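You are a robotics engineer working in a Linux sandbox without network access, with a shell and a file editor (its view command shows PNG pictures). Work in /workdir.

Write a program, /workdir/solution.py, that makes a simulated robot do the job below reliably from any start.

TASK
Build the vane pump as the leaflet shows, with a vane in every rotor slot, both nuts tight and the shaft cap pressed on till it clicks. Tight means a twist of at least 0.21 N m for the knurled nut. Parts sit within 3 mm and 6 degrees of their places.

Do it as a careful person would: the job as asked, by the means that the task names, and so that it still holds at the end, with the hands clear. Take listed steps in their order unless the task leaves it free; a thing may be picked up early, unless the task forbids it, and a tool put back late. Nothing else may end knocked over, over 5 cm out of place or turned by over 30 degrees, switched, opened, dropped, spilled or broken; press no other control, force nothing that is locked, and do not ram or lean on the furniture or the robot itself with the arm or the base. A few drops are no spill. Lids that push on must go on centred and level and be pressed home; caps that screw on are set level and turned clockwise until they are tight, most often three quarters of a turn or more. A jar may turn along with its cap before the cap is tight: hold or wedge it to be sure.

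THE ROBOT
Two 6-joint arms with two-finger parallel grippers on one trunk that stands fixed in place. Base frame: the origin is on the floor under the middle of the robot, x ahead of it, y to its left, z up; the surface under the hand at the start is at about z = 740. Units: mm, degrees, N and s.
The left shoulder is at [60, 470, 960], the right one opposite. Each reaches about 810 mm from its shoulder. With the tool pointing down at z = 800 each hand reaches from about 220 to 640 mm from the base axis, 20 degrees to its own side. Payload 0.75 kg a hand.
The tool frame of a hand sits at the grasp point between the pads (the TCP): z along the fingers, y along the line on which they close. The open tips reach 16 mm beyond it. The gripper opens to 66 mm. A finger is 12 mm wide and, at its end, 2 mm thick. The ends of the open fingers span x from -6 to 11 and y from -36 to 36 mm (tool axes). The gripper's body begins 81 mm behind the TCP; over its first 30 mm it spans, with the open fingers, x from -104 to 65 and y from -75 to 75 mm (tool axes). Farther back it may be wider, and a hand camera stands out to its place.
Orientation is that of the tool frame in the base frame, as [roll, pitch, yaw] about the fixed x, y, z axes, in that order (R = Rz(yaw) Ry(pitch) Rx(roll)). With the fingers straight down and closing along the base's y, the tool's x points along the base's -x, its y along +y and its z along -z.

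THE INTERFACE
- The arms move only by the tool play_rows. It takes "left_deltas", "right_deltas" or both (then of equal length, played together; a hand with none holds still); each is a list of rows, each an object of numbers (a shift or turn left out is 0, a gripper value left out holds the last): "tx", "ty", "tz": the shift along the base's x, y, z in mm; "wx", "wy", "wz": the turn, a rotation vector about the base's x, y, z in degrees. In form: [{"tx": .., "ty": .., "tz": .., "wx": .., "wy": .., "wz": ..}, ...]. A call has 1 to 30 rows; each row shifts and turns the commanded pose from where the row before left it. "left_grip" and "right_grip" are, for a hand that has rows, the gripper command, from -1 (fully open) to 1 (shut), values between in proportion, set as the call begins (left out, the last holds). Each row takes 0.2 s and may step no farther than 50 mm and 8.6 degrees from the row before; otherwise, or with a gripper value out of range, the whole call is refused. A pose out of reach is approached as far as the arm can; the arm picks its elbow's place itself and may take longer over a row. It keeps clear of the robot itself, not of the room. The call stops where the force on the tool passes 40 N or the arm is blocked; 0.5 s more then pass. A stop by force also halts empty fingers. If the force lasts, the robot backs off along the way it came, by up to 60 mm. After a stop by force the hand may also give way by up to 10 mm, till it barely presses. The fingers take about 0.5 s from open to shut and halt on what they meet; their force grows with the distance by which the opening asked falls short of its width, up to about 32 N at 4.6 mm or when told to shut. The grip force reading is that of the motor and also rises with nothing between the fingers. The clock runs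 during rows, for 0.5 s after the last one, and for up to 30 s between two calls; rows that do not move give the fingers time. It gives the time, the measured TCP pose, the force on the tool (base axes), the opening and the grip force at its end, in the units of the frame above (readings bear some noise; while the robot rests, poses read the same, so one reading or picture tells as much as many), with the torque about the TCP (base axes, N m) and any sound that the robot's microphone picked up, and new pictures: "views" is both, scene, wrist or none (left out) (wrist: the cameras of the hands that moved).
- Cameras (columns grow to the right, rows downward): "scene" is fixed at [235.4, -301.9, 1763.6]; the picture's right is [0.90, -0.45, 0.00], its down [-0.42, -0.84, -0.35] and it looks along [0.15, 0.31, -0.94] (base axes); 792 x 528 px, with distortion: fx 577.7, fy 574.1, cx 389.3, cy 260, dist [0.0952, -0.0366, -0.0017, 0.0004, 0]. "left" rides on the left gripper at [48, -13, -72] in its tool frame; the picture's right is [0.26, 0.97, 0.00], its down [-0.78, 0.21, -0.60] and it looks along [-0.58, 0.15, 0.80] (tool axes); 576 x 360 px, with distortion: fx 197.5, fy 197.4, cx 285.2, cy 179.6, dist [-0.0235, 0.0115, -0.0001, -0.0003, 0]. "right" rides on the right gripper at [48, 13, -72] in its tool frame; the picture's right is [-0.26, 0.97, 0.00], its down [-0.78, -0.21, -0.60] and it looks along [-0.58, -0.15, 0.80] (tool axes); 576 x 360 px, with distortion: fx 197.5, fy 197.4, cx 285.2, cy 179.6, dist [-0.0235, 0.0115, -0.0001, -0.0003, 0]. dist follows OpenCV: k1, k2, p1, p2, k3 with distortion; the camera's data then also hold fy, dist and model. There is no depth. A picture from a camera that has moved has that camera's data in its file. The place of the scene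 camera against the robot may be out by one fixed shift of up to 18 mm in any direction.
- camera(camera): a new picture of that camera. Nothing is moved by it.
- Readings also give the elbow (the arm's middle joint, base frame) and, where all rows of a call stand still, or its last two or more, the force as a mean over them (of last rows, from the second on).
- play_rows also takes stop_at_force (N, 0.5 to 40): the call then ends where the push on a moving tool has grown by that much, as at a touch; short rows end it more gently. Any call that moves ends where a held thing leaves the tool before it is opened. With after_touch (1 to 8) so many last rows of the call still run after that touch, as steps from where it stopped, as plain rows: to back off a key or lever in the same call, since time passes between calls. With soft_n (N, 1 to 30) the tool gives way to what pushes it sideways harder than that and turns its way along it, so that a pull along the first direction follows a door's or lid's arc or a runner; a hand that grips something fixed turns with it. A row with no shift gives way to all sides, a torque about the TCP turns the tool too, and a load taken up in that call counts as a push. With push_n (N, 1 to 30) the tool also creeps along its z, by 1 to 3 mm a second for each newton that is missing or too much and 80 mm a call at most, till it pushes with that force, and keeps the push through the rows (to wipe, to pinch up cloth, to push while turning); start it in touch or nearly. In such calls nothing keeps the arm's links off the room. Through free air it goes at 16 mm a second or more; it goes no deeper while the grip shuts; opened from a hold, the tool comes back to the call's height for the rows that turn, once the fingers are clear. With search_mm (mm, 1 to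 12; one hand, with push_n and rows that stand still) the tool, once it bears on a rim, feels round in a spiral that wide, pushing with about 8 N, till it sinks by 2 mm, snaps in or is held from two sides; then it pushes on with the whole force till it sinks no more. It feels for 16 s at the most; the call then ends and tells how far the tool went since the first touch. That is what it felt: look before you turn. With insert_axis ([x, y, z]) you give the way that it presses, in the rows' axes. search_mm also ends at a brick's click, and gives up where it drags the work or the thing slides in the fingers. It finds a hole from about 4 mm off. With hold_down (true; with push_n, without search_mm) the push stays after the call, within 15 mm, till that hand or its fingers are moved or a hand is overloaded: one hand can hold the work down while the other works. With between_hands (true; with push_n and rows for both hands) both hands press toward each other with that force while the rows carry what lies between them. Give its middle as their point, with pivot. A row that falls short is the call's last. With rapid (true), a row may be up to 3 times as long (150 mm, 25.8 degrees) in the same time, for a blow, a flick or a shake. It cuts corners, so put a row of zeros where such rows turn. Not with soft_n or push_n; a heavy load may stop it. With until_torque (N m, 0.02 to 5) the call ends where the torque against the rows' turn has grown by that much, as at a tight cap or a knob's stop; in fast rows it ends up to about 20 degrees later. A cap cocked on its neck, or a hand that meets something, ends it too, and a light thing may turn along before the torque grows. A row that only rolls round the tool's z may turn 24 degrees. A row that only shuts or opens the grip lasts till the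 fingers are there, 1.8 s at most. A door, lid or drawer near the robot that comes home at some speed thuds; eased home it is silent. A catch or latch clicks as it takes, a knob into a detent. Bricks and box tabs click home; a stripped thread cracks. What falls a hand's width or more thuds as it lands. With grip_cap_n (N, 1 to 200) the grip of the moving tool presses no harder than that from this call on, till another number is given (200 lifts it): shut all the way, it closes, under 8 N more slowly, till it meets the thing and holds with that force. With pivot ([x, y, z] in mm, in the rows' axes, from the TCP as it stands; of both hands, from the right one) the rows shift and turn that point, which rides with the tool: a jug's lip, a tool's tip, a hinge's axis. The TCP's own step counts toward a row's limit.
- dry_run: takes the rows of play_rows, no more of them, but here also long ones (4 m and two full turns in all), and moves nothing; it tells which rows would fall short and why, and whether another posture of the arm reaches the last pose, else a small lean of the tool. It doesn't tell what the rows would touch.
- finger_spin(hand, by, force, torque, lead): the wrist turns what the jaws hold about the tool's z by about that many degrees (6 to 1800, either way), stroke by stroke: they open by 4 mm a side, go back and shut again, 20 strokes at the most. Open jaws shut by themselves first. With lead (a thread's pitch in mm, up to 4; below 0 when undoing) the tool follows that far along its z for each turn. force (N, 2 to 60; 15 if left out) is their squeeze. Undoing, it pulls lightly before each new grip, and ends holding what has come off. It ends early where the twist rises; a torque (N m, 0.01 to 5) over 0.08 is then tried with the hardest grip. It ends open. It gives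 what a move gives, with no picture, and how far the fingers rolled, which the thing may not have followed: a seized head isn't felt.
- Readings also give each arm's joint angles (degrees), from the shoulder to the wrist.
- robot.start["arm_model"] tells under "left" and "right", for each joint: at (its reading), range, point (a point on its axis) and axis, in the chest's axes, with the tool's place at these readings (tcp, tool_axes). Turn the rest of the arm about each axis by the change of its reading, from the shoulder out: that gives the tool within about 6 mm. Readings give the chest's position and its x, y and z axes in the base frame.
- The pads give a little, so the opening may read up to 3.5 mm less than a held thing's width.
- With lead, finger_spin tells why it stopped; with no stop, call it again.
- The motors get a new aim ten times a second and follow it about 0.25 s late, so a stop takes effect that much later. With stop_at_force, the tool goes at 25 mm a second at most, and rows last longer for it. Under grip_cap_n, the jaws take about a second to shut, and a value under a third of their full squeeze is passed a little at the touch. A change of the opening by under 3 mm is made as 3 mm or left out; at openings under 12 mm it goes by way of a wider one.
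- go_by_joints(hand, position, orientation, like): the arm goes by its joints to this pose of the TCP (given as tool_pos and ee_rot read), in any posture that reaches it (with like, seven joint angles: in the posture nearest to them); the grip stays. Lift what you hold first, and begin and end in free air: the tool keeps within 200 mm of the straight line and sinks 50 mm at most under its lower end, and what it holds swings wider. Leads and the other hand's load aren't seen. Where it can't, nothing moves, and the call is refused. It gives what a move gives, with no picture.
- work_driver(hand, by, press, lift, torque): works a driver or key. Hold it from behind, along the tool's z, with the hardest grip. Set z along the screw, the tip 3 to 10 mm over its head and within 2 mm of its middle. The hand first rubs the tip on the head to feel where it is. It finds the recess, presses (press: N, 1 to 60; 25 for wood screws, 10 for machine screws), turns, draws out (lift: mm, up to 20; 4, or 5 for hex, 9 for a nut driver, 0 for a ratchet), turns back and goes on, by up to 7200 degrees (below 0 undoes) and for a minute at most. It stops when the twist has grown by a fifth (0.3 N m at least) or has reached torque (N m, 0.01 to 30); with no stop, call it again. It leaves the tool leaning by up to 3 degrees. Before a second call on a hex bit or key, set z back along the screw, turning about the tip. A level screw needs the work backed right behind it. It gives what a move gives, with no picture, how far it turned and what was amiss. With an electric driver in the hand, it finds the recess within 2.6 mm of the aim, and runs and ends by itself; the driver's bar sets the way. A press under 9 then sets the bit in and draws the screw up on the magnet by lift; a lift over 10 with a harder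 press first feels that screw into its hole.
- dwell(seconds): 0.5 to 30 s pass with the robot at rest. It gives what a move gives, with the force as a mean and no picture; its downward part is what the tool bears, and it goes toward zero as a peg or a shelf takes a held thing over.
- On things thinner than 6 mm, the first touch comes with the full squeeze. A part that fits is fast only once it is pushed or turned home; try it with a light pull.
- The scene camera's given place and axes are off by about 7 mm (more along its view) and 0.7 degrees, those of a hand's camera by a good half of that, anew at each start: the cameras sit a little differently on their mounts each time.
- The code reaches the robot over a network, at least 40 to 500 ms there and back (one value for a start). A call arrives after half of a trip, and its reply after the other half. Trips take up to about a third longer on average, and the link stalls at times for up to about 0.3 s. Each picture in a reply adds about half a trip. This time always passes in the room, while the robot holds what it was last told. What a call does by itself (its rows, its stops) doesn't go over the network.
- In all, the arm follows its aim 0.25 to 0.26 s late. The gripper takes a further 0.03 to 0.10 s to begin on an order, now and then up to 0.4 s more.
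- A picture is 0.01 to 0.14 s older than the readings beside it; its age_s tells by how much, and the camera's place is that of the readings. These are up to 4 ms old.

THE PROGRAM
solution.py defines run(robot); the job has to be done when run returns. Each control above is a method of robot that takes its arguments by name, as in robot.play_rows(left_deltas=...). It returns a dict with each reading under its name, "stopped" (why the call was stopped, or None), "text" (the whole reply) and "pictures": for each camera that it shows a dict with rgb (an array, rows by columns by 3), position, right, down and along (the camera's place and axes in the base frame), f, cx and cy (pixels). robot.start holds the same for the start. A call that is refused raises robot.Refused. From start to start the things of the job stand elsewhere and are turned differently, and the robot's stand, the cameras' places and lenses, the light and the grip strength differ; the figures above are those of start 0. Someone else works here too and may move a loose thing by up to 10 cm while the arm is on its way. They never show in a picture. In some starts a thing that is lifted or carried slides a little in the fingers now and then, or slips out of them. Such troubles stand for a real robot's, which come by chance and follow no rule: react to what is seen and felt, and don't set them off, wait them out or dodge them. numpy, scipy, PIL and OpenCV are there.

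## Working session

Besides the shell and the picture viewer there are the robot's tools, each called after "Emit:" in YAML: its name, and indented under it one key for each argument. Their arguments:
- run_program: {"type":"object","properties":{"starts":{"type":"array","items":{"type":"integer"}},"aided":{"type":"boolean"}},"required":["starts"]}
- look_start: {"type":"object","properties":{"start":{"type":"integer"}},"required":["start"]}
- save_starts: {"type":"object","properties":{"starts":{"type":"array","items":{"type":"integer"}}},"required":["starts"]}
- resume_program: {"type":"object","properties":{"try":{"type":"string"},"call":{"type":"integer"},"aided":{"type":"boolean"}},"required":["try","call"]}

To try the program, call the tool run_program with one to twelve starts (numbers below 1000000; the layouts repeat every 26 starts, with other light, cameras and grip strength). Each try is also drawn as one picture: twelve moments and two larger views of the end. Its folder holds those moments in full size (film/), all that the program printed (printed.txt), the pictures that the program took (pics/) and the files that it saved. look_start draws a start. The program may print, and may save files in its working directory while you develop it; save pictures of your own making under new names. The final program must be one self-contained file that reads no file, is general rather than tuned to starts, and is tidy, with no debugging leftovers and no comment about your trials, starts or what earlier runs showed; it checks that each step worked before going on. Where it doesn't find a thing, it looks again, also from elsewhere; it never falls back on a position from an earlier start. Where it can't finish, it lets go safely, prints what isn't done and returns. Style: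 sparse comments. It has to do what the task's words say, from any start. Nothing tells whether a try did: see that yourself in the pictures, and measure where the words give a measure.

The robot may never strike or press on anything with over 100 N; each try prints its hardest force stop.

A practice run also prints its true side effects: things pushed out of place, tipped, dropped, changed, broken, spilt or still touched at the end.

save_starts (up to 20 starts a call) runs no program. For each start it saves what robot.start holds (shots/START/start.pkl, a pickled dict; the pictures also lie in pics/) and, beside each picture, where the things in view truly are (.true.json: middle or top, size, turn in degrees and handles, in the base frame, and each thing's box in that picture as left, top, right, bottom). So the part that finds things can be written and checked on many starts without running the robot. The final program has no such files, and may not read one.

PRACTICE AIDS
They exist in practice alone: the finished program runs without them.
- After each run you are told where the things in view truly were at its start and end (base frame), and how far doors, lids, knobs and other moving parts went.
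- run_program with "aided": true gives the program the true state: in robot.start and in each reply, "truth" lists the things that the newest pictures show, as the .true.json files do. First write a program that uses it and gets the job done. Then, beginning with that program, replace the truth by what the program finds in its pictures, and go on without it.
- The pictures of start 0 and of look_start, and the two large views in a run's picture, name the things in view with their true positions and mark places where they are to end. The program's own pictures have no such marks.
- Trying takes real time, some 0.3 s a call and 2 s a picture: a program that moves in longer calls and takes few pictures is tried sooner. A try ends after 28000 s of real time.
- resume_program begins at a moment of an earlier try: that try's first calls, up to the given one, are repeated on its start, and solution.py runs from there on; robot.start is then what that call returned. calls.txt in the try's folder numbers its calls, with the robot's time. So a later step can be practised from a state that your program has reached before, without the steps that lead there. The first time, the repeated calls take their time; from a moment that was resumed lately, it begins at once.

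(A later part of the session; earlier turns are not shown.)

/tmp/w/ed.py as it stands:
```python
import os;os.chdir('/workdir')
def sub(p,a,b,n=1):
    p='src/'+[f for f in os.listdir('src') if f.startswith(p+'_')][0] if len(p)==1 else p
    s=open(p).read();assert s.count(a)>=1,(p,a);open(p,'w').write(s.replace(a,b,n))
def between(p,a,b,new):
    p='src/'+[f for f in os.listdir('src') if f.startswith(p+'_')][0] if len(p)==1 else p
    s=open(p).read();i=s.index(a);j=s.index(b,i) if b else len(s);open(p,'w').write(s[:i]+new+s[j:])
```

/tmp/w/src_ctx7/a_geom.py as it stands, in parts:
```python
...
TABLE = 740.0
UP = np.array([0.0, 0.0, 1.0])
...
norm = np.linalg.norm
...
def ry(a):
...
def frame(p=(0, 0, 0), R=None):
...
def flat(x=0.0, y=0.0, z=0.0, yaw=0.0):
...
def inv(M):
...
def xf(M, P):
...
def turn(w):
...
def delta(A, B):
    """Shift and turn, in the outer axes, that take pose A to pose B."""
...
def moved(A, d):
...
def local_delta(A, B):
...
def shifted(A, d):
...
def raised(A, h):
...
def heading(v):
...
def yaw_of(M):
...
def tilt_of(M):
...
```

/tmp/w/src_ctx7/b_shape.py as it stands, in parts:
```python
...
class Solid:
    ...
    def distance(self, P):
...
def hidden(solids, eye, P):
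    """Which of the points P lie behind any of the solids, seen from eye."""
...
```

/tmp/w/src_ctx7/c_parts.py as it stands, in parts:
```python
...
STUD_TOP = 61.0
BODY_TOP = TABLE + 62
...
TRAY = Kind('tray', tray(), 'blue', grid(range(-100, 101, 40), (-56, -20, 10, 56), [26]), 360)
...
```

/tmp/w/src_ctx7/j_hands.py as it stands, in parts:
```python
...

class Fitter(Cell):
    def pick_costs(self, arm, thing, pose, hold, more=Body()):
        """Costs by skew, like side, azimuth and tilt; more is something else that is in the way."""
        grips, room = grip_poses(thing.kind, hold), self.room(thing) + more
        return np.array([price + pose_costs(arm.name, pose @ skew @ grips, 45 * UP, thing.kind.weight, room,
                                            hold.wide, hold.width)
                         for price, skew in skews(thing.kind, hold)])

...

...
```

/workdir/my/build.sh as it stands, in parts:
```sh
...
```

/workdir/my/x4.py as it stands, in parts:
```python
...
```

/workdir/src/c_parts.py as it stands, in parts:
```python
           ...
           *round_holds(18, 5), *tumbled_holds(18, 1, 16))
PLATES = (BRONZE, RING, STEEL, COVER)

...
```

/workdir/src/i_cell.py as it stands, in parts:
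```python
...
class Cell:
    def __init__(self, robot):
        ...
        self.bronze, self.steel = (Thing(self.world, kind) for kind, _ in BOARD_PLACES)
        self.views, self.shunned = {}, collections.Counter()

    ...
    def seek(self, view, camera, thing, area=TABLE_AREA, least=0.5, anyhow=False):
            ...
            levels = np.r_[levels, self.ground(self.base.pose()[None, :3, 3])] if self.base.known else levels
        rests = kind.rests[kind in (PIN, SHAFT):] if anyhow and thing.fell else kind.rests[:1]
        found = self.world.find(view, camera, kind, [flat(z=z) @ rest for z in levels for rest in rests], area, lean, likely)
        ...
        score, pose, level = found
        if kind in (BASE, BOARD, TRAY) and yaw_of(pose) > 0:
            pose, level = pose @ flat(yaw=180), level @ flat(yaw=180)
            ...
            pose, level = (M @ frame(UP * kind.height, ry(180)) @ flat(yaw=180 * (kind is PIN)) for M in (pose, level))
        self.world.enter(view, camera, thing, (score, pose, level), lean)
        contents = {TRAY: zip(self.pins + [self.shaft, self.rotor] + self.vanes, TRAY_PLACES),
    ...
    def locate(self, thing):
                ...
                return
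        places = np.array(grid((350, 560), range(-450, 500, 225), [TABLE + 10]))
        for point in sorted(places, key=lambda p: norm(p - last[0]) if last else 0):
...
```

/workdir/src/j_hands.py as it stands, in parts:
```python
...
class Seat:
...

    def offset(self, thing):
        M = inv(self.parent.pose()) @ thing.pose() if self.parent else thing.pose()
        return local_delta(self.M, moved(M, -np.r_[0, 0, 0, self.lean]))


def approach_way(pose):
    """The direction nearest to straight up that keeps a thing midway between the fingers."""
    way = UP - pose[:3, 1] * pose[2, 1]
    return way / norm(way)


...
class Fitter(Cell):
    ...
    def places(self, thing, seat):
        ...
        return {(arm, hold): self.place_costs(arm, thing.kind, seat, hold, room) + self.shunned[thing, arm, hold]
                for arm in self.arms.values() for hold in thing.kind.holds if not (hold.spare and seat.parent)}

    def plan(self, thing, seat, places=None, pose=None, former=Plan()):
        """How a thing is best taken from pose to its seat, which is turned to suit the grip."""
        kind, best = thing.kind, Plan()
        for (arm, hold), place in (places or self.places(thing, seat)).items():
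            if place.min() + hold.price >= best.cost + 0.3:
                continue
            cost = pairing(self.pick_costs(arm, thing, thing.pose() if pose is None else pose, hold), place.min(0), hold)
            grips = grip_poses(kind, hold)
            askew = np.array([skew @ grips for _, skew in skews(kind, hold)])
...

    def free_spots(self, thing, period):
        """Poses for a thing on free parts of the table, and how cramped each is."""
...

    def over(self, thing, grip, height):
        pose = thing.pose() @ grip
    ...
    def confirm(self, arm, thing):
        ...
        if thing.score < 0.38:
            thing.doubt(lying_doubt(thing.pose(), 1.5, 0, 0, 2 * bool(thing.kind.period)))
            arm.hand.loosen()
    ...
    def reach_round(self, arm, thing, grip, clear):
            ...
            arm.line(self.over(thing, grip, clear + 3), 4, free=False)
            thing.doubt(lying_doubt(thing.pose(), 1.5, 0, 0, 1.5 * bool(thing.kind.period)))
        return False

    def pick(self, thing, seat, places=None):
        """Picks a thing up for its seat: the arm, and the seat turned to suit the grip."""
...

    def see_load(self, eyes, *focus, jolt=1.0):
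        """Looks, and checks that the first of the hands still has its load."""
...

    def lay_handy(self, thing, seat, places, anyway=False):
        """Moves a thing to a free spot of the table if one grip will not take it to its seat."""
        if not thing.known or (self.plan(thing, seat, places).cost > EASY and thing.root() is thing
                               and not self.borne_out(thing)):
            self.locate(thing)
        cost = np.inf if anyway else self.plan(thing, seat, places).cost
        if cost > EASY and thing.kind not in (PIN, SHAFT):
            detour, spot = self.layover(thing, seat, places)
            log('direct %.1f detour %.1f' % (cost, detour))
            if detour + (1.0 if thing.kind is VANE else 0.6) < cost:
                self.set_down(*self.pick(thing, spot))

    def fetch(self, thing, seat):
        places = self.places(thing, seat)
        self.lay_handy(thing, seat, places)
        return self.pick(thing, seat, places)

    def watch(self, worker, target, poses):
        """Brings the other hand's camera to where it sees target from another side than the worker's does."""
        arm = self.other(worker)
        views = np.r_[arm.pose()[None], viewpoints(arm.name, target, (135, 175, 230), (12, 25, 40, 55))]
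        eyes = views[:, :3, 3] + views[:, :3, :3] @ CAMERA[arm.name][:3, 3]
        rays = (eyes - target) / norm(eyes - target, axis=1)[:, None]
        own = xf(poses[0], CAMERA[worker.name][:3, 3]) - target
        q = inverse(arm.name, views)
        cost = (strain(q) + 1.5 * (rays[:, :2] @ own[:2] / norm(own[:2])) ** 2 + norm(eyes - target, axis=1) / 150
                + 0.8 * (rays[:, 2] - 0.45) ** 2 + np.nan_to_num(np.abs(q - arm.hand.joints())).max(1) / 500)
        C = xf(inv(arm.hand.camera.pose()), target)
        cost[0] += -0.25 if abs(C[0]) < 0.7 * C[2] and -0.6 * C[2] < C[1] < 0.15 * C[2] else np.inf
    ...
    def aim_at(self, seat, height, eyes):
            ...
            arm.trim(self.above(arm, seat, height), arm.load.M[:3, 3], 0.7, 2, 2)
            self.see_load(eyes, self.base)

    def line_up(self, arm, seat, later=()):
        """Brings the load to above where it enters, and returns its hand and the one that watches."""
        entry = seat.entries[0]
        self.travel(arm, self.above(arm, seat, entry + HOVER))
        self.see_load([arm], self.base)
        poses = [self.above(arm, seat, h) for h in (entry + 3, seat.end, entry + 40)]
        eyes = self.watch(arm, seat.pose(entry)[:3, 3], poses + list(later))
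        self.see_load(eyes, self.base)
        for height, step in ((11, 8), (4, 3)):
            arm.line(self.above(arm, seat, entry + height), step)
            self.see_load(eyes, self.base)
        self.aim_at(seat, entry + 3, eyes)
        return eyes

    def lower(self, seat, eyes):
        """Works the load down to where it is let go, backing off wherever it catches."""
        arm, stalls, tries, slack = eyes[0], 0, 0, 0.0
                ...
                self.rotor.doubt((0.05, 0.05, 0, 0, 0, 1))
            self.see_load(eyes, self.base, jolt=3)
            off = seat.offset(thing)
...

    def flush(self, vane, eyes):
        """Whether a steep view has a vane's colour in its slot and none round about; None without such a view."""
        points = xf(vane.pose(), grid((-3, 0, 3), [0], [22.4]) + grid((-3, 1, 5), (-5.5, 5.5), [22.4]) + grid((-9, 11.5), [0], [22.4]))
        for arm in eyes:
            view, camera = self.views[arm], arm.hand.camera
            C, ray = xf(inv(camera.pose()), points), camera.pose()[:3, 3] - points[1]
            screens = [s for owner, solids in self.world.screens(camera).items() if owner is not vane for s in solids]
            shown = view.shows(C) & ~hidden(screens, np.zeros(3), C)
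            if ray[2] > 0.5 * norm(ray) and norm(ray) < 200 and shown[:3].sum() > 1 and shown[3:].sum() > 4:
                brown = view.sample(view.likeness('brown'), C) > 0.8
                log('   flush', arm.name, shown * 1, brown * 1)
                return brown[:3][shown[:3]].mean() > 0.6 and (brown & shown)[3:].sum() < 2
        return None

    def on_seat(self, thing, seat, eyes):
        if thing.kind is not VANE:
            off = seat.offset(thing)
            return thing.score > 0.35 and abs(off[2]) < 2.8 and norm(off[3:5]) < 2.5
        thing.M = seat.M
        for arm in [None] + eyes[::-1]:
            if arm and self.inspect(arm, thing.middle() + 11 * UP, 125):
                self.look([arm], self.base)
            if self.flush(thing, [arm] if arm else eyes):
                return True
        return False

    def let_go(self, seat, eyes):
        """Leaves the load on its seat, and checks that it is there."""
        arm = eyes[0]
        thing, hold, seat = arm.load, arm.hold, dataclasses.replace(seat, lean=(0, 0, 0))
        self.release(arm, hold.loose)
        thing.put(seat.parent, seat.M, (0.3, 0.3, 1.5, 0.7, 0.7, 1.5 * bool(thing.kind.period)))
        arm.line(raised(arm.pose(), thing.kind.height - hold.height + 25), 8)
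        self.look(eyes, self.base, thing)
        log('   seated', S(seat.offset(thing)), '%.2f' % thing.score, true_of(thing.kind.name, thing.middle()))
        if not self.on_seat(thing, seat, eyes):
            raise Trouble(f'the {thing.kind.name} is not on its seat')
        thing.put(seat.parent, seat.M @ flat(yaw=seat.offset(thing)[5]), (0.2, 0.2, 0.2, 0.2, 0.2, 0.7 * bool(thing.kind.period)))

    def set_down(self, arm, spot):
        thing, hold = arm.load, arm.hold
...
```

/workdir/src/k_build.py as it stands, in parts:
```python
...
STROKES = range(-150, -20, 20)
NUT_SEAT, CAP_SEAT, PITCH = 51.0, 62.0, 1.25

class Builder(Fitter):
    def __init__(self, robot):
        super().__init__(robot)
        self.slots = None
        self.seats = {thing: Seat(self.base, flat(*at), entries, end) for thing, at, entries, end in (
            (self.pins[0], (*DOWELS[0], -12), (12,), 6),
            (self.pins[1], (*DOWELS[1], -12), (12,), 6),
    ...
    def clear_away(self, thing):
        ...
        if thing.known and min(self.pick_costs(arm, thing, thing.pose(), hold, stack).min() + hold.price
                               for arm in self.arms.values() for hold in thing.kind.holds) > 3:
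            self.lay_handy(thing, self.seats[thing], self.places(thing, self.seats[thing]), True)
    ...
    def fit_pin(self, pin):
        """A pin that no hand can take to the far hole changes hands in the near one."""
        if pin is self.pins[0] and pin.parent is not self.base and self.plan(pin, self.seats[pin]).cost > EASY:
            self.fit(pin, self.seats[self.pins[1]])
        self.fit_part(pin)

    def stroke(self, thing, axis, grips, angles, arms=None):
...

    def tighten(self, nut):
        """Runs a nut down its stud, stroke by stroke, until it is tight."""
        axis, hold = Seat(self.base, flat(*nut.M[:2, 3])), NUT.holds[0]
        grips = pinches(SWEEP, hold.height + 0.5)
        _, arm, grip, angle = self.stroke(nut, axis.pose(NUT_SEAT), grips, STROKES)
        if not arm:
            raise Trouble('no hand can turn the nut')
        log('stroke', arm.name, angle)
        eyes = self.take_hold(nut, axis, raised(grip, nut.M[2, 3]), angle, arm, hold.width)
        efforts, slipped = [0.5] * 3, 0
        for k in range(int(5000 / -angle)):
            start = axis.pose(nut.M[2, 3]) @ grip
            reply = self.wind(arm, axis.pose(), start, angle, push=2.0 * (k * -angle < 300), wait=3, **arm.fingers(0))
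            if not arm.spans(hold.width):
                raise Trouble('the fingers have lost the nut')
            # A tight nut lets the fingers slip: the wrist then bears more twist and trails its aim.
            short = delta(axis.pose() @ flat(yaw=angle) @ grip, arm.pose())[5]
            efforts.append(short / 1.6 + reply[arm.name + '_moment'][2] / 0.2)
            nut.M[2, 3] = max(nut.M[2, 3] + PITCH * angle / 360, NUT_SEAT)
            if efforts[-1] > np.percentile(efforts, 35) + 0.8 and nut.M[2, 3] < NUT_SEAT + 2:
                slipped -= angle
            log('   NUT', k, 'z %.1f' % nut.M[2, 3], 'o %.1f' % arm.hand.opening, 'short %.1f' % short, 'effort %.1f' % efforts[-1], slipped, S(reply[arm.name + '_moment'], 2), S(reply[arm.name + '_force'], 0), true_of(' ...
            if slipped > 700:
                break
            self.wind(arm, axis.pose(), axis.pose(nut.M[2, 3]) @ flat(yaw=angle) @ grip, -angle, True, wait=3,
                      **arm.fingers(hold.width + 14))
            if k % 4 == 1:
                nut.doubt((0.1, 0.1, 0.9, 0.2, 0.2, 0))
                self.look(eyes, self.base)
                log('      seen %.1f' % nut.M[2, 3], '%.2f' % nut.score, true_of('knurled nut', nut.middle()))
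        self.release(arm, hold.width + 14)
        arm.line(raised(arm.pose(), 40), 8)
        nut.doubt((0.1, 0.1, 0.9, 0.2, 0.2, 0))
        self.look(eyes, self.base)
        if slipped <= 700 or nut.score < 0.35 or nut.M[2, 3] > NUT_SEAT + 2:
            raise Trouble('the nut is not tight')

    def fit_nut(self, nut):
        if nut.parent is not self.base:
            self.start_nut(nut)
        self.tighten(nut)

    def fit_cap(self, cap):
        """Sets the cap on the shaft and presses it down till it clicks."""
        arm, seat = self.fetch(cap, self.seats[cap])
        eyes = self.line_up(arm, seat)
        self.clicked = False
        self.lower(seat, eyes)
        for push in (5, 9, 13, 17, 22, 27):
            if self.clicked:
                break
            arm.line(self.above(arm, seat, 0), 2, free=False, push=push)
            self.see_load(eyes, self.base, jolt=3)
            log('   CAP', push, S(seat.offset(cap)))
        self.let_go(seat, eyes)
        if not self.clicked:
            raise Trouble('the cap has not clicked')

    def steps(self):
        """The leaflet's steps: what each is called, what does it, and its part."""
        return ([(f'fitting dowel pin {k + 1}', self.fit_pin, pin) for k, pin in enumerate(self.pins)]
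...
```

```bash
cd /workdir; cat > /tmp/w/e3.py <<'E'
exec(open('/tmp/w/ed.py').read())
between('i','''        if kind in (BASE, BOARD, TRAY) and yaw_of(pose) > 0:''','        self.world.enter(','''        outward = pose[:2, 2] @ (pose[:3, 3] - shoulder(self.nearest(pose[:3, 3]).name))[:2] > 0
        if kind in (BASE, BOARD, TRAY) and yaw_of(pose) > 0 or kind in (PIN, VANE) and outward:
            about = frame(kind.middle, turn(180 * level[2, :3])) @ frame(-kind.middle)
            pose, level = pose @ about, level @ about
''')
sub('i','''        places = np.array(grid((350, 560)''','''        thing.fell = True
        places = np.array(grid((350, 560)''')
sub('j','''    def offset(self, thing):
        M = inv(self.parent.pose()) @ thing.pose() if self.parent else thing.pose()
        return local_delta(self.M, moved(M, -np.r_[0, 0, 0, self.lean]))
''','''    def offset(self, thing):
        """How a thing lies against the seat: shift and turn in the axes of a level seat."""
        M = inv(self.parent.pose()) @ thing.pose() if self.parent else thing.pose()
        return local_delta(self.M, moved(M, -np.r_[0, 0, 0, self.lean]))

    def holds(self, thing, height=2.8):
        """Whether a thing is in line with the seat and at most a height above it."""
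        off = self.offset(thing)
        return thing.known and norm(off[:2]) < 3.5 and -4 < off[2] < height
''')
sub('j','''for hold in thing.kind.holds if not (hold.spare and seat.parent)}''','''for hold in thing.kind.holds
                if (not hold.spare if seat.parent else hold.suits(thing.pose()))}''')
sub('j','''        kind, best = thing.kind, Plan()
        for (arm, hold), place in (places or self.places(thing, seat)).items():
            if place.min() + hold.price >= best.cost + 0.3:
                continue
            cost = pairing(self.pick_costs(arm, thing, thing.pose() if pose is None else pose, hold), place.min(0), hold)
''','''        kind, best, pose = thing.kind, Plan(), thing.pose() if pose is None else pose
        for (arm, hold), place in (places or self.places(thing, seat)).items():
            if place.min() + hold.price >= best.cost + 0.3 or not hold.suits(pose):
                continue
            cost = pairing(self.pick_costs(arm, thing, pose, hold), place.min(0), hold)
''')
between('j','    def free_spots(','    def over(','''    def free_spots(self, thing, rest, period):
        """Poses for a thing in a rest on free parts of the table, and how cramped each is."""
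        points = np.array(grid(range(280, 601, 40), range(-400, 401, 40), [TABLE]), float)
        reach = xf(rest, thing.kind.shape.skin)[:, 0].max()
        gaps = np.min([s.distance(points + UP * 8) for s in self.room(thing).solids], 0) - reach
        yaws = range(0, period or 1, 20)
        return (np.array([flat(*p, yaw) @ rest for p in points[gaps > 22] for yaw in yaws]),
                np.repeat(crowding(gaps[gaps > 22], 22, 110), len(yaws)))

    def layover(self, thing, rest, seat, places):
        """The cost of changing the grip at a free spot of the table, and that spot."""
        kind = thing.kind
        spots, cramped = self.free_spots(thing, rest, kind.period if tilt_of(rest) < 45 else 360)
        legs = np.full((2, len(spots)), np.inf)
        for arm, hold in itertools.product(self.arms.values(), kind.holds):
            first, second, clear = hold.suits(thing.pose()), (arm, hold) in places and hold.suits(rest), above_ground(kind, hold, rest)
            if clear.any() and (first or second):
                there = np.full((len(spots), *clear.shape), np.inf, np.float32)
                there[:, clear] = pose_costs(arm.name, spots[:, None] @ grip_poses(kind, hold)[clear], 45 * UP, kind.weight)
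                if first:
                    pick = self.pick_costs(arm, thing, thing.pose(), hold).min(0)
                    legs[0] = np.minimum(legs[0], pairing(pick, there, hold).min((1, 2, 3)))
                if second:
                    legs[1] = np.minimum(legs[1], pairing(there, places[arm, hold].min(0), hold).min((1, 2, 3)))
        hoped, best = legs.sum(0), (np.inf, None)
        for i in np.argsort(hoped + 0.7 * cramped + norm(spots[:, :3, 3] - thing.middle(), axis=1) / 2000)[:90:3]:
            if hoped[i] < best[0] - 0.25:
                spot = Seat(None, spots[i])
                cost = self.plan(thing, spot).cost + self.plan(thing, seat, places, spots[i]).cost
                best = min(best, (cost, spot), key=lambda b: b[0])
        return best

''')
sub('j','''thing.doubt(lying_doubt(thing.pose(), 1.5, 0, 0, 2 * bool(thing.kind.period)))''','thing.unsettle(1.5, 0, 0, 2)')
sub('j','''thing.doubt(lying_doubt(thing.pose(), 1.5, 0, 0, 1.5 * bool(thing.kind.period)))''','thing.unsettle(1.5, 0, 0, 1.5)')
between('j','    def pick(self','    def see_load(','''    def grasp(self, thing, seat, places=None):
        """Takes hold of a thing for its seat: the arm, and the seat turned to suit the grip."""
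        kind, plan, root, places = thing.kind, Plan(), thing.root(), places or self.places(thing, seat)
        for _ in range(4):
            former, plan = plan, self.plan(thing, seat, places, former=plan)
            _, arm, hold, grip, turned = plan
            if not arm:
                raise Trouble(f'no hand can take the {kind.name} to its place')
            clear = kind.depth(hold) + 6
            back = self.over(thing, grip, clear + 10) @ flat(8, 0, -35)
            if former.arm is arm and norm(delta(arm.pose(), back)) < 25:
                break
            self.travel(arm, back)
            if root is not self.base:
                root.unsettle(2.1, *np.multiply(LEANS.get(root.kind, (0, 0)), 0.7), 1)
            self.confirm(arm, thing)
        self.make_room(arm, [self.over(thing, grip, h) for h in (0, 40)])
        arm.line(self.over(thing, grip, clear), 10, wait=1, **arm.fingers(hold.wide))
        arrived = self.reach_round(arm, thing, grip, clear)
        if arrived and hold.height < 1:
            arm.line(self.over(thing, grip, -2), 2, free=False)
        if arrived:
            arm.grip(0, 4)
        if not arrived or not arm.spans(hold.width):
            arm.grip(hold.wide)
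            self.shunned[thing, arm, hold] += 0.4
            raise Trouble(f'the fingers missed the {kind.name}')
        arm.take_up(thing, hold)
        self.look([arm])
        return arm, turned

    def pick(self, thing, seat, places=None):
        arm, seat = self.grasp(thing, seat, places)
        self.begun.pop(thing, None)
        arm.line(raised(arm.pose(), 40), 8)
        self.see_load([arm])
        return arm, seat

''')
between('j','    def lay_handy(','    def watch(','''    def lay_handy(self, thing, seat, places, anyway=False):
        """Moves a thing to a free spot of the table if one grip will not take it to its seat."""
        kind, slender = thing.kind, thing.kind in (PIN, SHAFT)
        if not thing.known or (self.plan(thing, seat, places).cost > EASY and thing.root() is thing
                               and not self.borne_out(thing)):
            self.locate(thing)
        for relaid in range(2):
            cost = np.inf if anyway else self.plan(thing, seat, places).cost
            detour, spot = (np.inf, None) if slender or cost <= EASY else self.layover(thing, UPRIGHT, seat, places)
            log('direct %.1f detour %.1f' % (cost, detour))
            if relaid or tilt_of(thing.pose()) < 45 or min(cost, detour) < 7:
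                break
            upright = {(arm, hold): np.where(above_ground(kind, hold, UPRIGHT), 0, np.inf)[None]
                       for arm in self.arms.values() for hold in kind.holds}
            price, side = self.layover(thing, kind.rests[1], seat, places if slender else upright)
            log('relay %.1f' % price)
            if not side or price > min(cost, detour) + 3:
                break
            self.set_down(*self.pick(thing, side))
        if detour + (1.0 if kind is VANE else 0.6) < cost:
            self.set_down(*self.pick(thing, spot))

    def fetch(self, thing, seat):
        places = self.places(thing, seat)
        self.lay_handy(thing, seat, places)
        return self.pick(thing, seat, places)

''')
sub('j','''            self.see_load(eyes, self.base)

    def line_up''','''            self.see_load(eyes, seat.parent)

    def line_up''')
between('j','    def line_up(','    def lower(','''    def line_up(self, arm, seat, later=()):
        """Brings the load to above where it enters, and returns its hand and the one that watches."""
        entry = seat.entries[0]
        self.travel(arm, self.above(arm, seat, entry + HOVER))
        self.see_load([arm], seat.parent)
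        poses = [self.above(arm, seat, h) for h in (entry + 3, seat.end, entry + 40)]
        eyes = self.watch(arm, seat.pose(entry)[:3, 3], poses + list(later))
        self.begun[arm.load] = seat
        self.see_load(eyes, seat.parent)
        for height, step in ((11, 8), (4, 3)):
            arm.line(self.above(arm, seat, entry + height), step)
            self.see_load(eyes, seat.parent)
        self.aim_at(seat, entry + 3, eyes)
        return eyes

''')
sub('j','self.see_load(eyes, self.base, jolt=3)','self.see_load(eyes, seat.parent, jolt=3)',2)
between('j','    def flush(',None,'''    def flush(self, vane, eyes):
        """Whether a steep view has a vane's colour in its slot and none round about; None without such a view."""
        points = xf(vane.pose(), grid((-3, 0, 3), [0], [22.4]) + grid((-3, 1, 5), (-5.5, 5.5), [22.4]) + grid((-9, 11.5), [0], [22.4]))
        for arm in eyes:
            view, camera = self.views[arm], arm.hand.camera
            C, ray = xf(inv(camera.pose()), points), camera.pose()[:3, 3] - points[1]
            screens = [s for owner, solids in self.world.screens(camera).items()
                       if getattr(owner, 'kind', None) not in (VANE, RING, ROTOR) for s in solids]
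            shown = view.shows(C) & ~hidden(screens, np.zeros(3), C)
            if ray[2] > 0.5 * norm(ray) and norm(ray) < 200 and shown[:3].sum() > 1 and shown[3:].sum() > 4:
                brown = view.sample(view.likeness('brown'), C) > 0.8
                log('   flush', arm.name, shown * 1, brown * 1)
                return brown[:3][shown[:3]].mean() > 0.6 and (brown & shown)[3:].sum() < 2
        return None

    def on_seat(self, thing, seat, eyes):
        """Whether the latest pictures, or more of them, have a thing on its seat."""
        if seat.parent is not self.rotor:
            return thing.score > 0.35 and seat.holds(thing) and norm(seat.offset(thing)[3:5]) < 2.5
        for arm in [None] + eyes[::-1]:
            if arm and self.inspect(arm, seat.pose(22)[:3, 3], 125):
                self.look([arm], self.base)
            thing.M = seat.M
            if self.flush(thing, [arm] if arm else eyes):
                return True
        return False

    def let_go(self, seat, eyes):
        """Leaves the load on its seat, and checks that it is there."""
        arm = eyes[0]
        thing, hold, seat = arm.load, arm.hold, dataclasses.replace(seat, lean=(0, 0, 0))
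        left = inv(seat.parent.pose()) @ thing.pose()
        self.release(arm, hold.loose)
        thing.put(seat.parent, seat.M, (0.3, 0.3, 1.5, 0.7, 0.7, 1.5 * thing.oriented()))
        try:
            arm.line(raised(arm.pose(), thing.kind.depth(hold) + 25), 8)
            self.look(eyes, thing)
            log('   seated', S(seat.offset(thing)), '%.2f' % thing.score, true_of(thing.kind.name, thing.middle()))
            if not self.on_seat(thing, seat, eyes):
                raise Trouble(f'the {thing.kind.name} is not on its seat')
        except Trouble:
            thing.put(seat.parent, left, IN_PLACE)
            raise
        self.fix(thing, seat)

    def fix(self, thing, seat):
        thing.put(seat.parent, seat.M @ flat(yaw=seat.offset(thing)[5]), (0.2, 0.2, 0.2, 0.2, 0.2, 0.7 * thing.oriented()))

    def put_in(self, arm, seat):
        eyes = self.line_up(arm, seat)
        self.lower(seat, eyes)
        self.let_go(seat, eyes)

    def set_down(self, arm, spot):
        thing, hold = arm.load, arm.hold
        self.make_room(arm, [self.above(arm, spot, 0)])
        self.travel(arm, self.above(arm, spot, 35))
        self.see_load([arm])
        for height in (8, 3, -2, -4):
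            arm.line(self.above(arm, spot, height), 4, free=height > 5)
            if height < 0 and (thing.middle() - xf(spot.pose(height + 3), thing.kind.middle))[2] > 0:
                break
        thing.lay(TABLE)
        thing.unsettle(3, *FIRM, 3)
        thing.fell = True
        self.release(arm, hold.wide)
        arm.line(raised(arm.pose(), thing.kind.depth(hold) + 35), 8)
        self.confirm(arm, thing)

    def threaded(self, thing):
        """Whether a thing has entered its seat so far that it stays there when it is let go."""
        return thing in self.begun and self.begun[thing].holds(thing, self.begun[thing].entries[0] - 4)

    def fit(self, thing, seat):
        if thing.known and thing.root() is self.base and norm((thing.pose() - seat.pose())[:3, 3]) < 3:
            return
        if self.threaded(thing) and norm((self.begun[thing].pose() - seat.pose())[:3, 3]) < 3:
            seat = self.begun[thing]
            arm, _ = self.grasp(thing, seat)
            eyes = self.watch(arm, thing.middle(), [arm.pose(), self.above(arm, seat, seat.end), raised(arm.pose(), 40)])
            self.lower(seat, eyes)
            self.let_go(seat, eyes)
        else:
            self.put_in(*self.fetch(thing, seat))

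    def holes(self, thing):
        """The free places in the tray that suit a thing."""
        holes = [Seat(self.tray, M, (26 - M[2, 3],), 3) for kind, M in TRAY_PLACES if kind is thing.kind]
        return [hole for hole in holes if not any(hole.holds(t) for t in self.world.known() if t is not thing)]

    def put_away(self, arm):
        """Leaves the load wherever that is easiest: a slender one in a hole, others on the table."""
        thing, hold, room, choices = arm.load, arm.hold, self.room(), []
        self.shunned[thing, arm, hold] += 0.7
        slender = thing.kind in (PIN, SHAFT)
        if slender:
            seats = [hole.turned(flat(yaw=yaw)) for hole in self.holes(thing) for yaw in range(0, 360, thing.kind.period or 10)]
            poses = np.array([self.above(arm, seat, seat.end) for seat in seats])
            choices += zip(pose_costs(arm.name, poses, 60 * UP, arm.weight, room, hold.width, hold.loose), seats)
        if not (slender and hold.suits(UPRIGHT)):
            spots, cramped = self.free_spots(thing, hold.rest, 360)
            costs = pose_costs(arm.name, spots @ inv(thing.M), 45 * UP, arm.weight) + cramped
            spots, cramped = spots[np.argsort(costs)[:200]], cramped[np.argsort(costs)[:200]]
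            costs = pose_costs(arm.name, raised(np.eye(4), 1) @ spots @ inv(thing.M), 45 * UP, arm.weight, room, hold.width, hold.wide)
            choices += zip(costs + cramped + 2 * slender, (Seat(None, spot) for spot in spots))
        for cost, seat in sorted(choices, key=lambda c: c[0])[:30:6]:
            if cost < np.inf and self.go(arm, self.above(arm, seat, seat.entries[0] + 35)):
                return (self.put_in if seat.parent else self.set_down)(arm, seat)
        self.go_home(self.other(arm))
        raise Trouble(f'there is nowhere to leave the {thing.kind.name}')

    def free_hand(self, arm):
        """Takes a hand out of the work and leaves what it still holds in a safe place."""
        thing = arm.load
        if thing and not arm.spans(arm.hold.width):
            thing.put(None, thing.pose(), np.zeros(6))
            thing.known, thing.fell = False, True
            arm.drop()
        elif thing and self.threaded(thing):
            parent = self.begun[thing].parent
            thing.put(parent, inv(parent.pose()) @ thing.pose(), IN_PLACE)
            self.release(arm, arm.hold.loose)
        if not arm.load and arm.asked < arm.hand.opening:
            self.release(arm, arm.hand.opening + 8)
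        foot = min(thing.pose()[2, 3], arm.pose()[2, 3] - 20) if arm.load else arm.pose()[2, 3] - 16
        rise = min(BODY_TOP + 85 - foot, 85)
        if rise > 0 and norm((arm.pose() - self.base.pose())[:2, 3]) < 70 and arm.straight(raised(arm.pose(), rise)) is not None:
            arm.line(raised(arm.pose(), rise), 5, free=False)
        if arm.load:
            self.put_away(arm)

    def found_in(self, thing, seat):
        """Looks whether a thing that was last over a seat has come down on it, or has stuck on its way there."""
        seat, last, known = dataclasses.replace(seat, lean=(0, 0, 0), drift=(0, 0, 0)), thing.pose(), thing.known
        off, thing.known = seat.offset(thing), False
        arm = norm(off[:2]) < 12 and self.look_at(seat.pose()[:3, 3] + thing.kind.middle, 130, seat.parent)
        if arm:
            best = (0.45, None, None)
            for height in np.arange(0, np.clip(off[2], 0, seat.entries[0] + 3) + 2, 4):
                doubts = (1, 1, 1.5, 3, 3, 2 * bool(thing.kind.period)) if height else (0.3, 0.3, 0.7, 0.7, 0.7, bool(thing.kind.period))
                thing.put(seat.parent, raised(seat.M, height), doubts)
                found = self.world.match(self.views[arm], arm.hand.camera, [thing])
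                log('   in', height, found and '%.2f' % found[1])
                if found and found[1] + 0.03 * (not height) > best[0]:
                    best = (found[1] + 0.03 * (not height), raised(seat.M, height), doubts)
            if best[1] is not None:
                thing.put(seat.parent, *best[1:])
                self.look([arm], thing)
                if not seat.holds(thing) or norm(seat.offset(thing)[3:5]) > 2.5:
                    return True
            elif seat.parent is self.rotor:
                thing.put(seat.parent, seat.M, IN_PLACE)
            if thing.known and (best[1] is not None or seat.parent is self.rotor) and self.on_seat(thing, seat, [arm]):
                self.fix(thing, seat)
                return True
        thing.put(None, last, (3, 3, 1, 1, 1, 1))
        thing.known = known and not arm
        return False

    def recover(self, thing):
        """Frees the hands after trouble with a thing, and finds out where it is."""
        for arm in self.arms.values():
            self.free_hand(arm)
        if thing in self.begun and self.found_in(thing, self.begun[thing]):
            return
        if not thing.known and any(self.found_in(thing, hole) for hole in self.holes(thing)):
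            return
        self.locate(thing)
''')
sub('i','''        self.views, self.shunned = {}, collections.Counter()''','''        self.views, self.shunned, self.begun = {}, collections.Counter(), {}''')
E
python /tmp/w/e3.py
```

```text
(no output)
```

```bash
cd /workdir; cat > /tmp/w/e4.py <<'E'
exec(open('/tmp/w/ed.py').read())
sub('i','kind.rests[kind in (PIN, SHAFT):] if anyhow','kind.rests if anyhow')
sub('j','''    def fix(self, thing, seat):
''','''    def fix(self, thing, seat):
        self.begun.pop(thing, None)
''')
between('j','    def fit(self, thing, seat):','    def free_hand(','''    def fit(self, thing, seat):
        """Takes a thing to its seat; a plate that has stuck on its way down is worked on from there."""
        if thing.root() is self.base and thing not in self.begun and norm((thing.pose() - seat.pose())[:3, 3]) < 3:
            return
        if seat.entries[0] < 32 or not self.threaded(thing):
            return self.put_in(*self.fetch(thing, seat))
        seat = self.begun[thing]
        arm, _ = self.grasp(thing, seat)
        eyes = self.watch(arm, thing.middle(), [arm.pose(), self.above(arm, seat, seat.end), raised(arm.pose(), 40)])
        self.lower(seat, eyes)
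        self.let_go(seat, eyes)

    def holes(self, thing):
        """The free places in the tray and in the pump body that take a thing."""
        holes = [Seat(self.tray, M, (26 - M[2, 3],), 3) for kind, M in TRAY_PLACES if kind is thing.kind]
        holes += [seat for part, seat in self.seats.items() if part.kind is thing.kind and part.kind in SLENDER]
        return [hole for hole in holes if not any(hole.holds(t) for t in self.world.known() if t is not thing)]

    def put_away(self, arm):
        """Leaves the load wherever that is easiest: a slender one in a hole, others on the table."""
        thing, hold, room, slender = arm.load, arm.hold, self.room(), arm.load.kind in SLENDER
        self.shunned[thing, arm, hold] += 0.7
        self.begun.pop(thing, None)
        spots, cramped = self.free_spots(thing, hold.rest, 360)
        easy = np.argsort(pose_costs(arm.name, spots @ inv(thing.M), 45 * UP, arm.weight) + cramped)[:200]
        costs = cramped[easy] + pose_costs(arm.name, spots[easy] @ inv(thing.M), 45 * UP, arm.weight, room, hold.width, hold.wide)
        choices = [(costs[i] + 5 * slender, Seat(None, spots[easy[i]])) for i in np.argsort(costs)[:12:4]]
        for hole in self.holes(thing) * slender:
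            seats = [hole.turned(flat(yaw=yaw)) for yaw in range(0, 360, thing.kind.period or 10)]
            poses = np.array([self.above(arm, seat, seat.end) for seat in seats])
            costs = pose_costs(arm.name, poses, 60 * UP, arm.weight, room, hold.width, hold.loose)
            choices.append((costs.min() + 2 * (hole.parent is self.base), seats[costs.argmin()]))
        for cost, seat in sorted(choices, key=lambda c: c[0]):
            if cost < np.inf and self.go(arm, self.above(arm, seat, seat.entries[0] + 35)):
                return (self.put_in if seat.parent else self.set_down)(arm, seat)
        self.go_home(self.other(arm))
        raise Trouble(f'there is nowhere to leave the {thing.kind.name}')

''')
between('j','    def found_in(',None,'''    def found_in(self, thing, seat):
        """Looks whether a thing that was last over a seat has come down on it, or has stuck on its way there."""
        seat, last = dataclasses.replace(seat, lean=(0, 0, 0), drift=(0, 0, 0)), thing.pose()
        off, thing.known = seat.offset(thing), False
        arm = norm(off[:2]) < 12 and self.look_at(xf(seat.pose(), thing.kind.middle), 130, seat.parent)
        if not arm:
            return False
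        guesses = []
        for height in np.arange(0, np.clip(off[2], 0, seat.entries[0] + 3) + 2, 4):
            guess = raised(seat.M, height), np.array([1, 1, 1.5, 3, 3, 2 * bool(thing.kind.period)]) * (1 if height else 0.4)
            thing.put(seat.parent, *guess)
            found = self.world.match(self.views[arm], arm.hand.camera, [thing])
            log('   in', height, found and '%.2f' % found[1])
            guesses.append((found[1] + 0.03 * (not height) if found else 0, guess))
        score, guess = max(guesses, key=lambda g: g[0])
        thing.put(seat.parent, *(guess if score > 0.45 else guesses[0][1]))
        self.look([arm], thing)
        if (score > 0.45 or seat.parent is self.rotor) and seat.holds(thing) and self.on_seat(thing, seat, [arm]):
            self.fix(thing, seat)
        elif score <= 0.45 or seat.parent is self.rotor and seat.holds(thing):
            thing.put(None, last, np.zeros(6))
            thing.known, thing.fell = False, True
        return thing.known

    def recover(self, thing):
        """Frees the hands after trouble with a thing, and finds out where it is."""
        for arm in self.arms.values():
            self.free_hand(arm)
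        if thing in self.begun:
            if self.found_in(thing, self.begun[thing]):
                return
            del self.begun[thing]
        elif thing.known and thing.root() is self.base and (thing.kind is not NUT or self.borne_out(thing)):
            return
        if thing.known or not any(self.found_in(thing, hole) for hole in self.holes(thing)):
            self.locate(thing)
''')
sub('j',"kind, slender = thing.kind, thing.kind in (PIN, SHAFT)","kind, slender = thing.kind, thing.kind in SLENDER")
sub('c',"PLATES = (BRONZE, RING, STEEL, COVER)","PLATES, SLENDER = (BRONZE, RING, STEEL, COVER), (PIN, SHAFT)")
sub('i','''        self.views, self.shunned, self.begun = {}, collections.Counter(), {}''','''        self.views = {}''')
sub('j','''class Fitter(Cell):
''','''class Fitter(Cell):
    def __init__(self, robot):
        super().__init__(robot)
        self.seats, self.begun, self.shunned = {}, {}, collections.Counter()

''')
# ---- build
sub('k',"(12,), 6)","(12,), 3)",2)
sub('k',"self.slots = None\n","self.slots, self.slipped = None, collections.Counter()\n")
sub('k',"for arm in self.arms.values() for hold in thing.kind.holds) > 3:","for arm in self.arms.values() for hold in thing.kind.holds if hold.suits(UPRIGHT)) > 3:")
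sub('k','''        if pin is self.pins[0] and pin.parent is not self.base and self.plan(pin, self.seats[pin]).cost > EASY:
            self.fit(pin, self.seats[self.pins[1]])
        self.fit_part(pin)
''','''        if pin is self.pins[0] and pin.parent is self.tray and self.plan(pin, self.seats[pin]).cost > EASY:
            self.fit(pin, self.seats[self.pins[1]])
        self.fit_part(pin)
''')
between('k','    def tighten(','    def fit_nut(','''    def tighten(self, nut):
        """Runs a nut down its stud, stroke by stroke, until it is so tight that the fingers keep slipping on it."""
        axis, hold = Seat(self.base, flat(*nut.M[:2, 3])), NUT.holds[0]
        _, arm, grip, widest = self.stroke(nut, axis.pose(NUT_SEAT), pinches(SWEEP, hold.height + 0.5), STROKES)
        if not arm:
            raise Trouble('no hand can turn the nut')
        log('stroke', arm.name, widest)
        eyes = self.take_hold(nut, axis, raised(grip, nut.M[2, 3]), widest, arm, hold.width)
        easy, lead = [0.5] * 3, np.zeros(3)
        for k in range(int(3500 / -widest) + 14):
            angle, pivot = max(widest, -70) if self.slipped[nut] else widest, shifted(axis.pose(), lead)
            reply = self.wind(arm, pivot, raised(pivot, nut.M[2, 3]) @ grip, angle, push=2.0 * (nut.M[2, 3] > STUD_TOP - 3),
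                              wait=3, **arm.fingers(0))
            if not arm.spans(hold.width):
                raise Trouble('the fingers have lost the nut')
            # On a tight nut the wrist bears more twist and trails its aim.
            short = delta(axis.pose() @ flat(yaw=angle) @ grip, arm.pose())[5]
            effort = short / 1.6 + reply[arm.name + '_moment'][2] / 0.2
            nut.M[2, 3] = max(nut.M[2, 3] + PITCH * angle / 360, NUT_SEAT)
            if nut.M[2, 3] > NUT_SEAT + 1.5:
                easy.append(effort)
            elif nut.M[2, 3] == NUT_SEAT or effort > np.median(easy) + 0.8:
                self.slipped[nut] -= angle
            log('   NUT', k, 'z %.1f' % nut.M[2, 3], 'o %.1f' % arm.hand.opening, 'short %.1f' % short, 'effort %.1f' % effort, self.slipped[nut], S(lead), S(reply[arm.name + '_force'], 0), true_of('knurled nut', nut.middle()))
            if self.slipped[nut] >= SLIP:
                break
            self.wind(arm, pivot, raised(pivot, nut.M[2, 3]) @ flat(yaw=angle) @ grip, -angle, wait=3,
                      **arm.fingers(hold.width + 14))
            miss = xf(arm.pose(), PINCH) - xf(axis.pose(nut.M[2, 3]) @ grip, PINCH)
            lead = np.clip(lead - 0.5 * miss, -5, 5)
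            if k % 4 == 1:
                self.gauge(nut, eyes)
        self.release(arm, hold.width + 14)
        arm.line(raised(arm.pose(), 40), 8)
        self.gauge(nut, eyes)
        if self.slipped[nut] < SLIP or nut.score < 0.35:
            raise Trouble('the nut is not tight')

    def gauge(self, nut, eyes):
        """Sees how far down its stud a nut is."""
        nut.doubt((0.1, 0.1, 0.9, 0.2, 0.2, 0))
        self.look(eyes, self.base)
        log('      seen %.1f' % nut.M[2, 3], '%.2f' % nut.score, true_of('knurled nut', nut.middle()))
        if nut.M[2, 3] > NUT_SEAT + 2:
            self.slipped[nut] = 0

''')
sub('k',"NUT_SEAT, CAP_SEAT, PITCH = 51.0, 62.0, 1.25","NUT_SEAT, CAP_SEAT, PITCH, SLIP = 51.0, 62.0, 1.25, 840")
between('k','    def fit_nut(','    def steps(','''    def fit_nut(self, nut):
        if nut.parent is not self.base or nut in self.begun:
            self.start_nut(nut)
        self.tighten(nut)

    def fit_cap(self, cap):
        """Sets the cap on the shaft and presses it down till it clicks."""
        if self.clicked and cap.parent is self.base and self.seats[cap].holds(cap):
            return
        arm, seat = self.fetch(cap, self.seats[cap])
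        eyes = self.line_up(arm, seat)
        self.clicked = False
        self.lower(seat, eyes)
        for push in (5, 9, 13, 17, 22, 27):
            if not self.clicked:
                self.see_load(eyes, self.base, jolt=3)
                log('   CAP', push, S(seat.offset(cap)))
                arm.line(self.above(arm, seat, 0), 2, free=False, push=push)
        self.let_go(seat, eyes)
        if not self.clicked:
            raise Trouble('the cap has not clicked')

''')
E
python /tmp/w/e4.py; my/build.sh my/x4.py; sed -n '/def lower/,/def release/p' src/j_hands.py | head -5; cat my/dev.py | head -20
```

```text
    def lower(self, seat, eyes):
        """Works the load down to where it is let go, backing off wherever it catches."""
        arm, stalls, tries, slack = eyes[0], 0, 0, 0.0
        thing = arm.load
        off = seat.offset(thing)
import glob,pickle,json,sys,time,os
for _f in sorted(glob.glob('/workdir/src/*.py')): exec(compile(open(_f).read(),_f,'exec'))
exec(open('/workdir/my/tools.py').read())
```

```bash
cd /workdir; cat > my/x9.py <<'E'
rng=np.random.default_rng(START)
def toss(c,arm,goal,frac,tip=0):
    corners=find_way(arm,goal,c.room()+arm_body(c.other(arm)))
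    if corners is not None:
        path=joint_path(corners);arm.follow(path[:max(1,int(frac*len(path)))])
    if tip:
        for s in (1,-1):
            g=raised(arm.pose()@frame(R=ry(tip*s)),25)
            if arm.straight(g) is not None: arm.line(g);break
    log('TOSS',arm.load.kind.name,S(arm.load.middle(),0))
    arm.grip(arm.hold.width+14,3);arm.grip(0,4)
def told(c,t):
    log('PRINT FOUND',t.kind.name,t.known,S(t.middle(),0),'tilt %d head %d'%(tilt_of(t.pose()),heading(t.pose()[:3,2])),'%.2f'%t.score,true_of(t.kind.name,t.middle()))
def run(robot):
    c=Builder(Spy(robot))
    try:
        c.survey()
        for t,tip in ((c.pins[0],0),(c.shaft,0),(c.vanes[0],0),(c.vanes[2],0),(c.vanes[5],15),(c.nuts[0],40),(c.nuts[1],25),(c.cap,45),(c.pins[1],0),(c.rotor,0)):
            try:
                seat=c.seats.get(t) or Seat(c.base,flat(0,16,8,90),(22,),13)
                arm,seat=c.pick(t,seat)
                toss(c,arm,c.above(arm,seat,seat.entries[0]+HOVER),rng.uniform(.3,.9),tip)
                c.recover(t);told(c,t)
            except Exception: log('FAILED',t.kind.name,traceback.format_exc())
            mark(c,'d%02d'%c.world.things.index(t))
        c.withdraw();next(c.overviews())
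    except Exception: log(traceback.format_exc())
    mark(c,'end')
E
my/build.sh my/x9.py
```

```text
(no output)
```

Emit:
run_program:
  starts: [130,133]
  aided: true

```text
start 130: the program ran to its end; ended at 643 s after 348 calls; force stops 0; side effects: pump nut on the floor; picture: runs/033_start130/film.png
truly, at the start (base frame, mm): bronze wear plate middle [473.0, 201.0, 762.0], turned -84.0 degrees; cam ring middle [378.0, 190.0, 756.0], turned 20.0 degrees; steel port plate middle [576.0, 212.0, 762.0], turned -84.0 degrees; pump cover middle [380.0, 310.0, 755.0], turned 52.0 degrees; dowel pin middle [640.0, -207.0, 778.0], turned -101.0 degrees; dowel pin middle [632.0, -246.0, 778.0], turned -101.0 degrees; pump shaft middle [623.0, -295.0, 791.0], turned -101.0 degrees; slotted rotor middle [604.0, -363.0, 777.0], turned -101.0 degrees; pump vane middle [559.0, -191.0, 770.0], turned -11.0 degrees; pump vane middle [553.0, -227.0, 770.0], turned -11.0 degrees; pump vane middle [546.0, -262.0, 770.0], turned -11.0 degrees; pump vane middle [539.0, -297.0, 770.0], turned -11.0 degrees; pump vane middle [532.0, -333.0, 770.0], turned -11.0 degrees; pump vane middle [526.0, -368.0, 770.0], turned -11.0 degrees; knurled nut middle [455.0, -332.0, 751.0], turned -14.0 degrees; knurled nut middle [432.0, -152.0, 751.0], turned -11.0 degrees
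truly, at the end (base frame, mm): bronze wear plate middle [473.0, 201.0, 762.0], turned -84.0 degrees; cam ring middle [378.0, 190.0, 756.0], turned 20.0 degrees; steel port plate middle [576.0, 212.0, 762.0], turned -84.0 degrees; pump cover middle [380.0, 310.0, 755.0], turned 52.0 degrees; dowel pin middle [583.0, -82.0, 768.0], turned -80.0 degrees; dowel pin middle [441.0, -65.0, 780.0], turned -70.0 degrees; pump shaft middle [591.0, -129.0, 747.0], turned 42.0 degrees; slotted rotor middle [609.0, -294.0, 777.0], turned -89.0 degrees; pump vane middle [490.0, -75.0, 758.0], turned -83.0 degrees; pump vane middle [553.0, -227.0, 770.0], turned -11.0 degrees; pump vane middle [520.0, -153.0, 742.0], turned -117.0 degrees; pump vane middle [539.0, -297.0, 770.0], turned -11.0 degrees; pump vane middle [532.0, -333.0, 770.0], turned -11.0 degrees; pump vane middle [564.0, -128.0, 742.0], turned 40.0 degrees; knurled nut middle [470.0, -148.0, 751.0], turned -160.0 degrees; shaft cap middle [389.0, -85.0, 748.0], turned -63.0 degrees

start 133: the program ran to its end; ended at 709 s after 322 calls; force stops 0; side effects: pump nut was dropped, not set down; pump rotor was dropped, not set down; pump nut was dropped, not set down; pump shaft was dropped, not set down; picture: runs/033_start133/film.png
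truly, at the start (base frame, mm): bronze wear plate middle [495.0, 237.0, 762.0], turned -94.0 degrees; cam ring middle [436.0, 387.0, 761.0], turned -76.0 degrees; steel port plate middle [599.0, 229.0, 762.0], turned -94.0 degrees; pump cover middle [563.0, 72.0, 757.0], turned 54.0 degrees; dowel pin middle [547.0, -201.0, 778.0], turned -128.0 degrees; dowel pin middle [523.0, -232.0, 778.0], turned -128.0 degrees; pump shaft middle [492.0, -272.0, 791.0], turned -128.0 degrees; slotted rotor middle [445.0, -324.0, 777.0], turned -128.0 degrees; pump vane middle [482.0, -151.0, 770.0], turned -38.0 degrees; pump vane middle [460.0, -179.0, 770.0], turned -38.0 degrees; pump vane middle [438.0, -208.0, 770.0], turned -38.0 degrees; pump vane middle [416.0, -236.0, 770.0], turned -38.0 degrees; pump vane middle [394.0, -265.0, 770.0], turned -38.0 degrees; pump vane middle [372.0, -293.0, 770.0], turned -38.0 degrees; knurled nut middle [585.0, -78.0, 751.0], turned 11.0 degrees; knurled nut middle [653.0, -276.0, 751.0], turned 43.0 degrees
truly, at the end (base frame, mm): bronze wear plate middle [495.0, 237.0, 762.0], turned -94.0 degrees; cam ring middle [436.0, 387.0, 761.0], turned -76.0 degrees; steel port plate middle [599.0, 229.0, 762.0], turned -94.0 degrees; pump cover middle [565.0, 71.0, 757.0], turned 54.0 degrees; dowel pin middle [539.0, 170.0, 752.0], turned 146.0 degrees; dowel pin middle [435.0, -63.0, 780.0], turned -101.0 degrees; pump shaft middle [386.0, -123.0, 747.0], turned 169.0 degrees; slotted rotor middle [522.0, -126.0, 751.0], turned -117.0 degrees; pump vane middle [481.0, -98.0, 748.0], turned 178.0 degrees; pump vane middle [460.0, -179.0, 770.0], turned -37.0 degrees; pump vane middle [464.0, -40.0, 813.0], turned 0.0 degrees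; pump vane middle [416.0, -236.0, 770.0], turned -37.0 degrees; pump vane middle [394.0, -265.0, 770.0], turned -37.0 degrees; pump vane middle [224.0, -51.0, 751.0], turned -3.0 degrees; knurled nut middle [582.0, -82.0, 751.0], turned 10.0 degrees; knurled nut middle [701.0, -42.0, 754.0], turned -15.0 degrees
```

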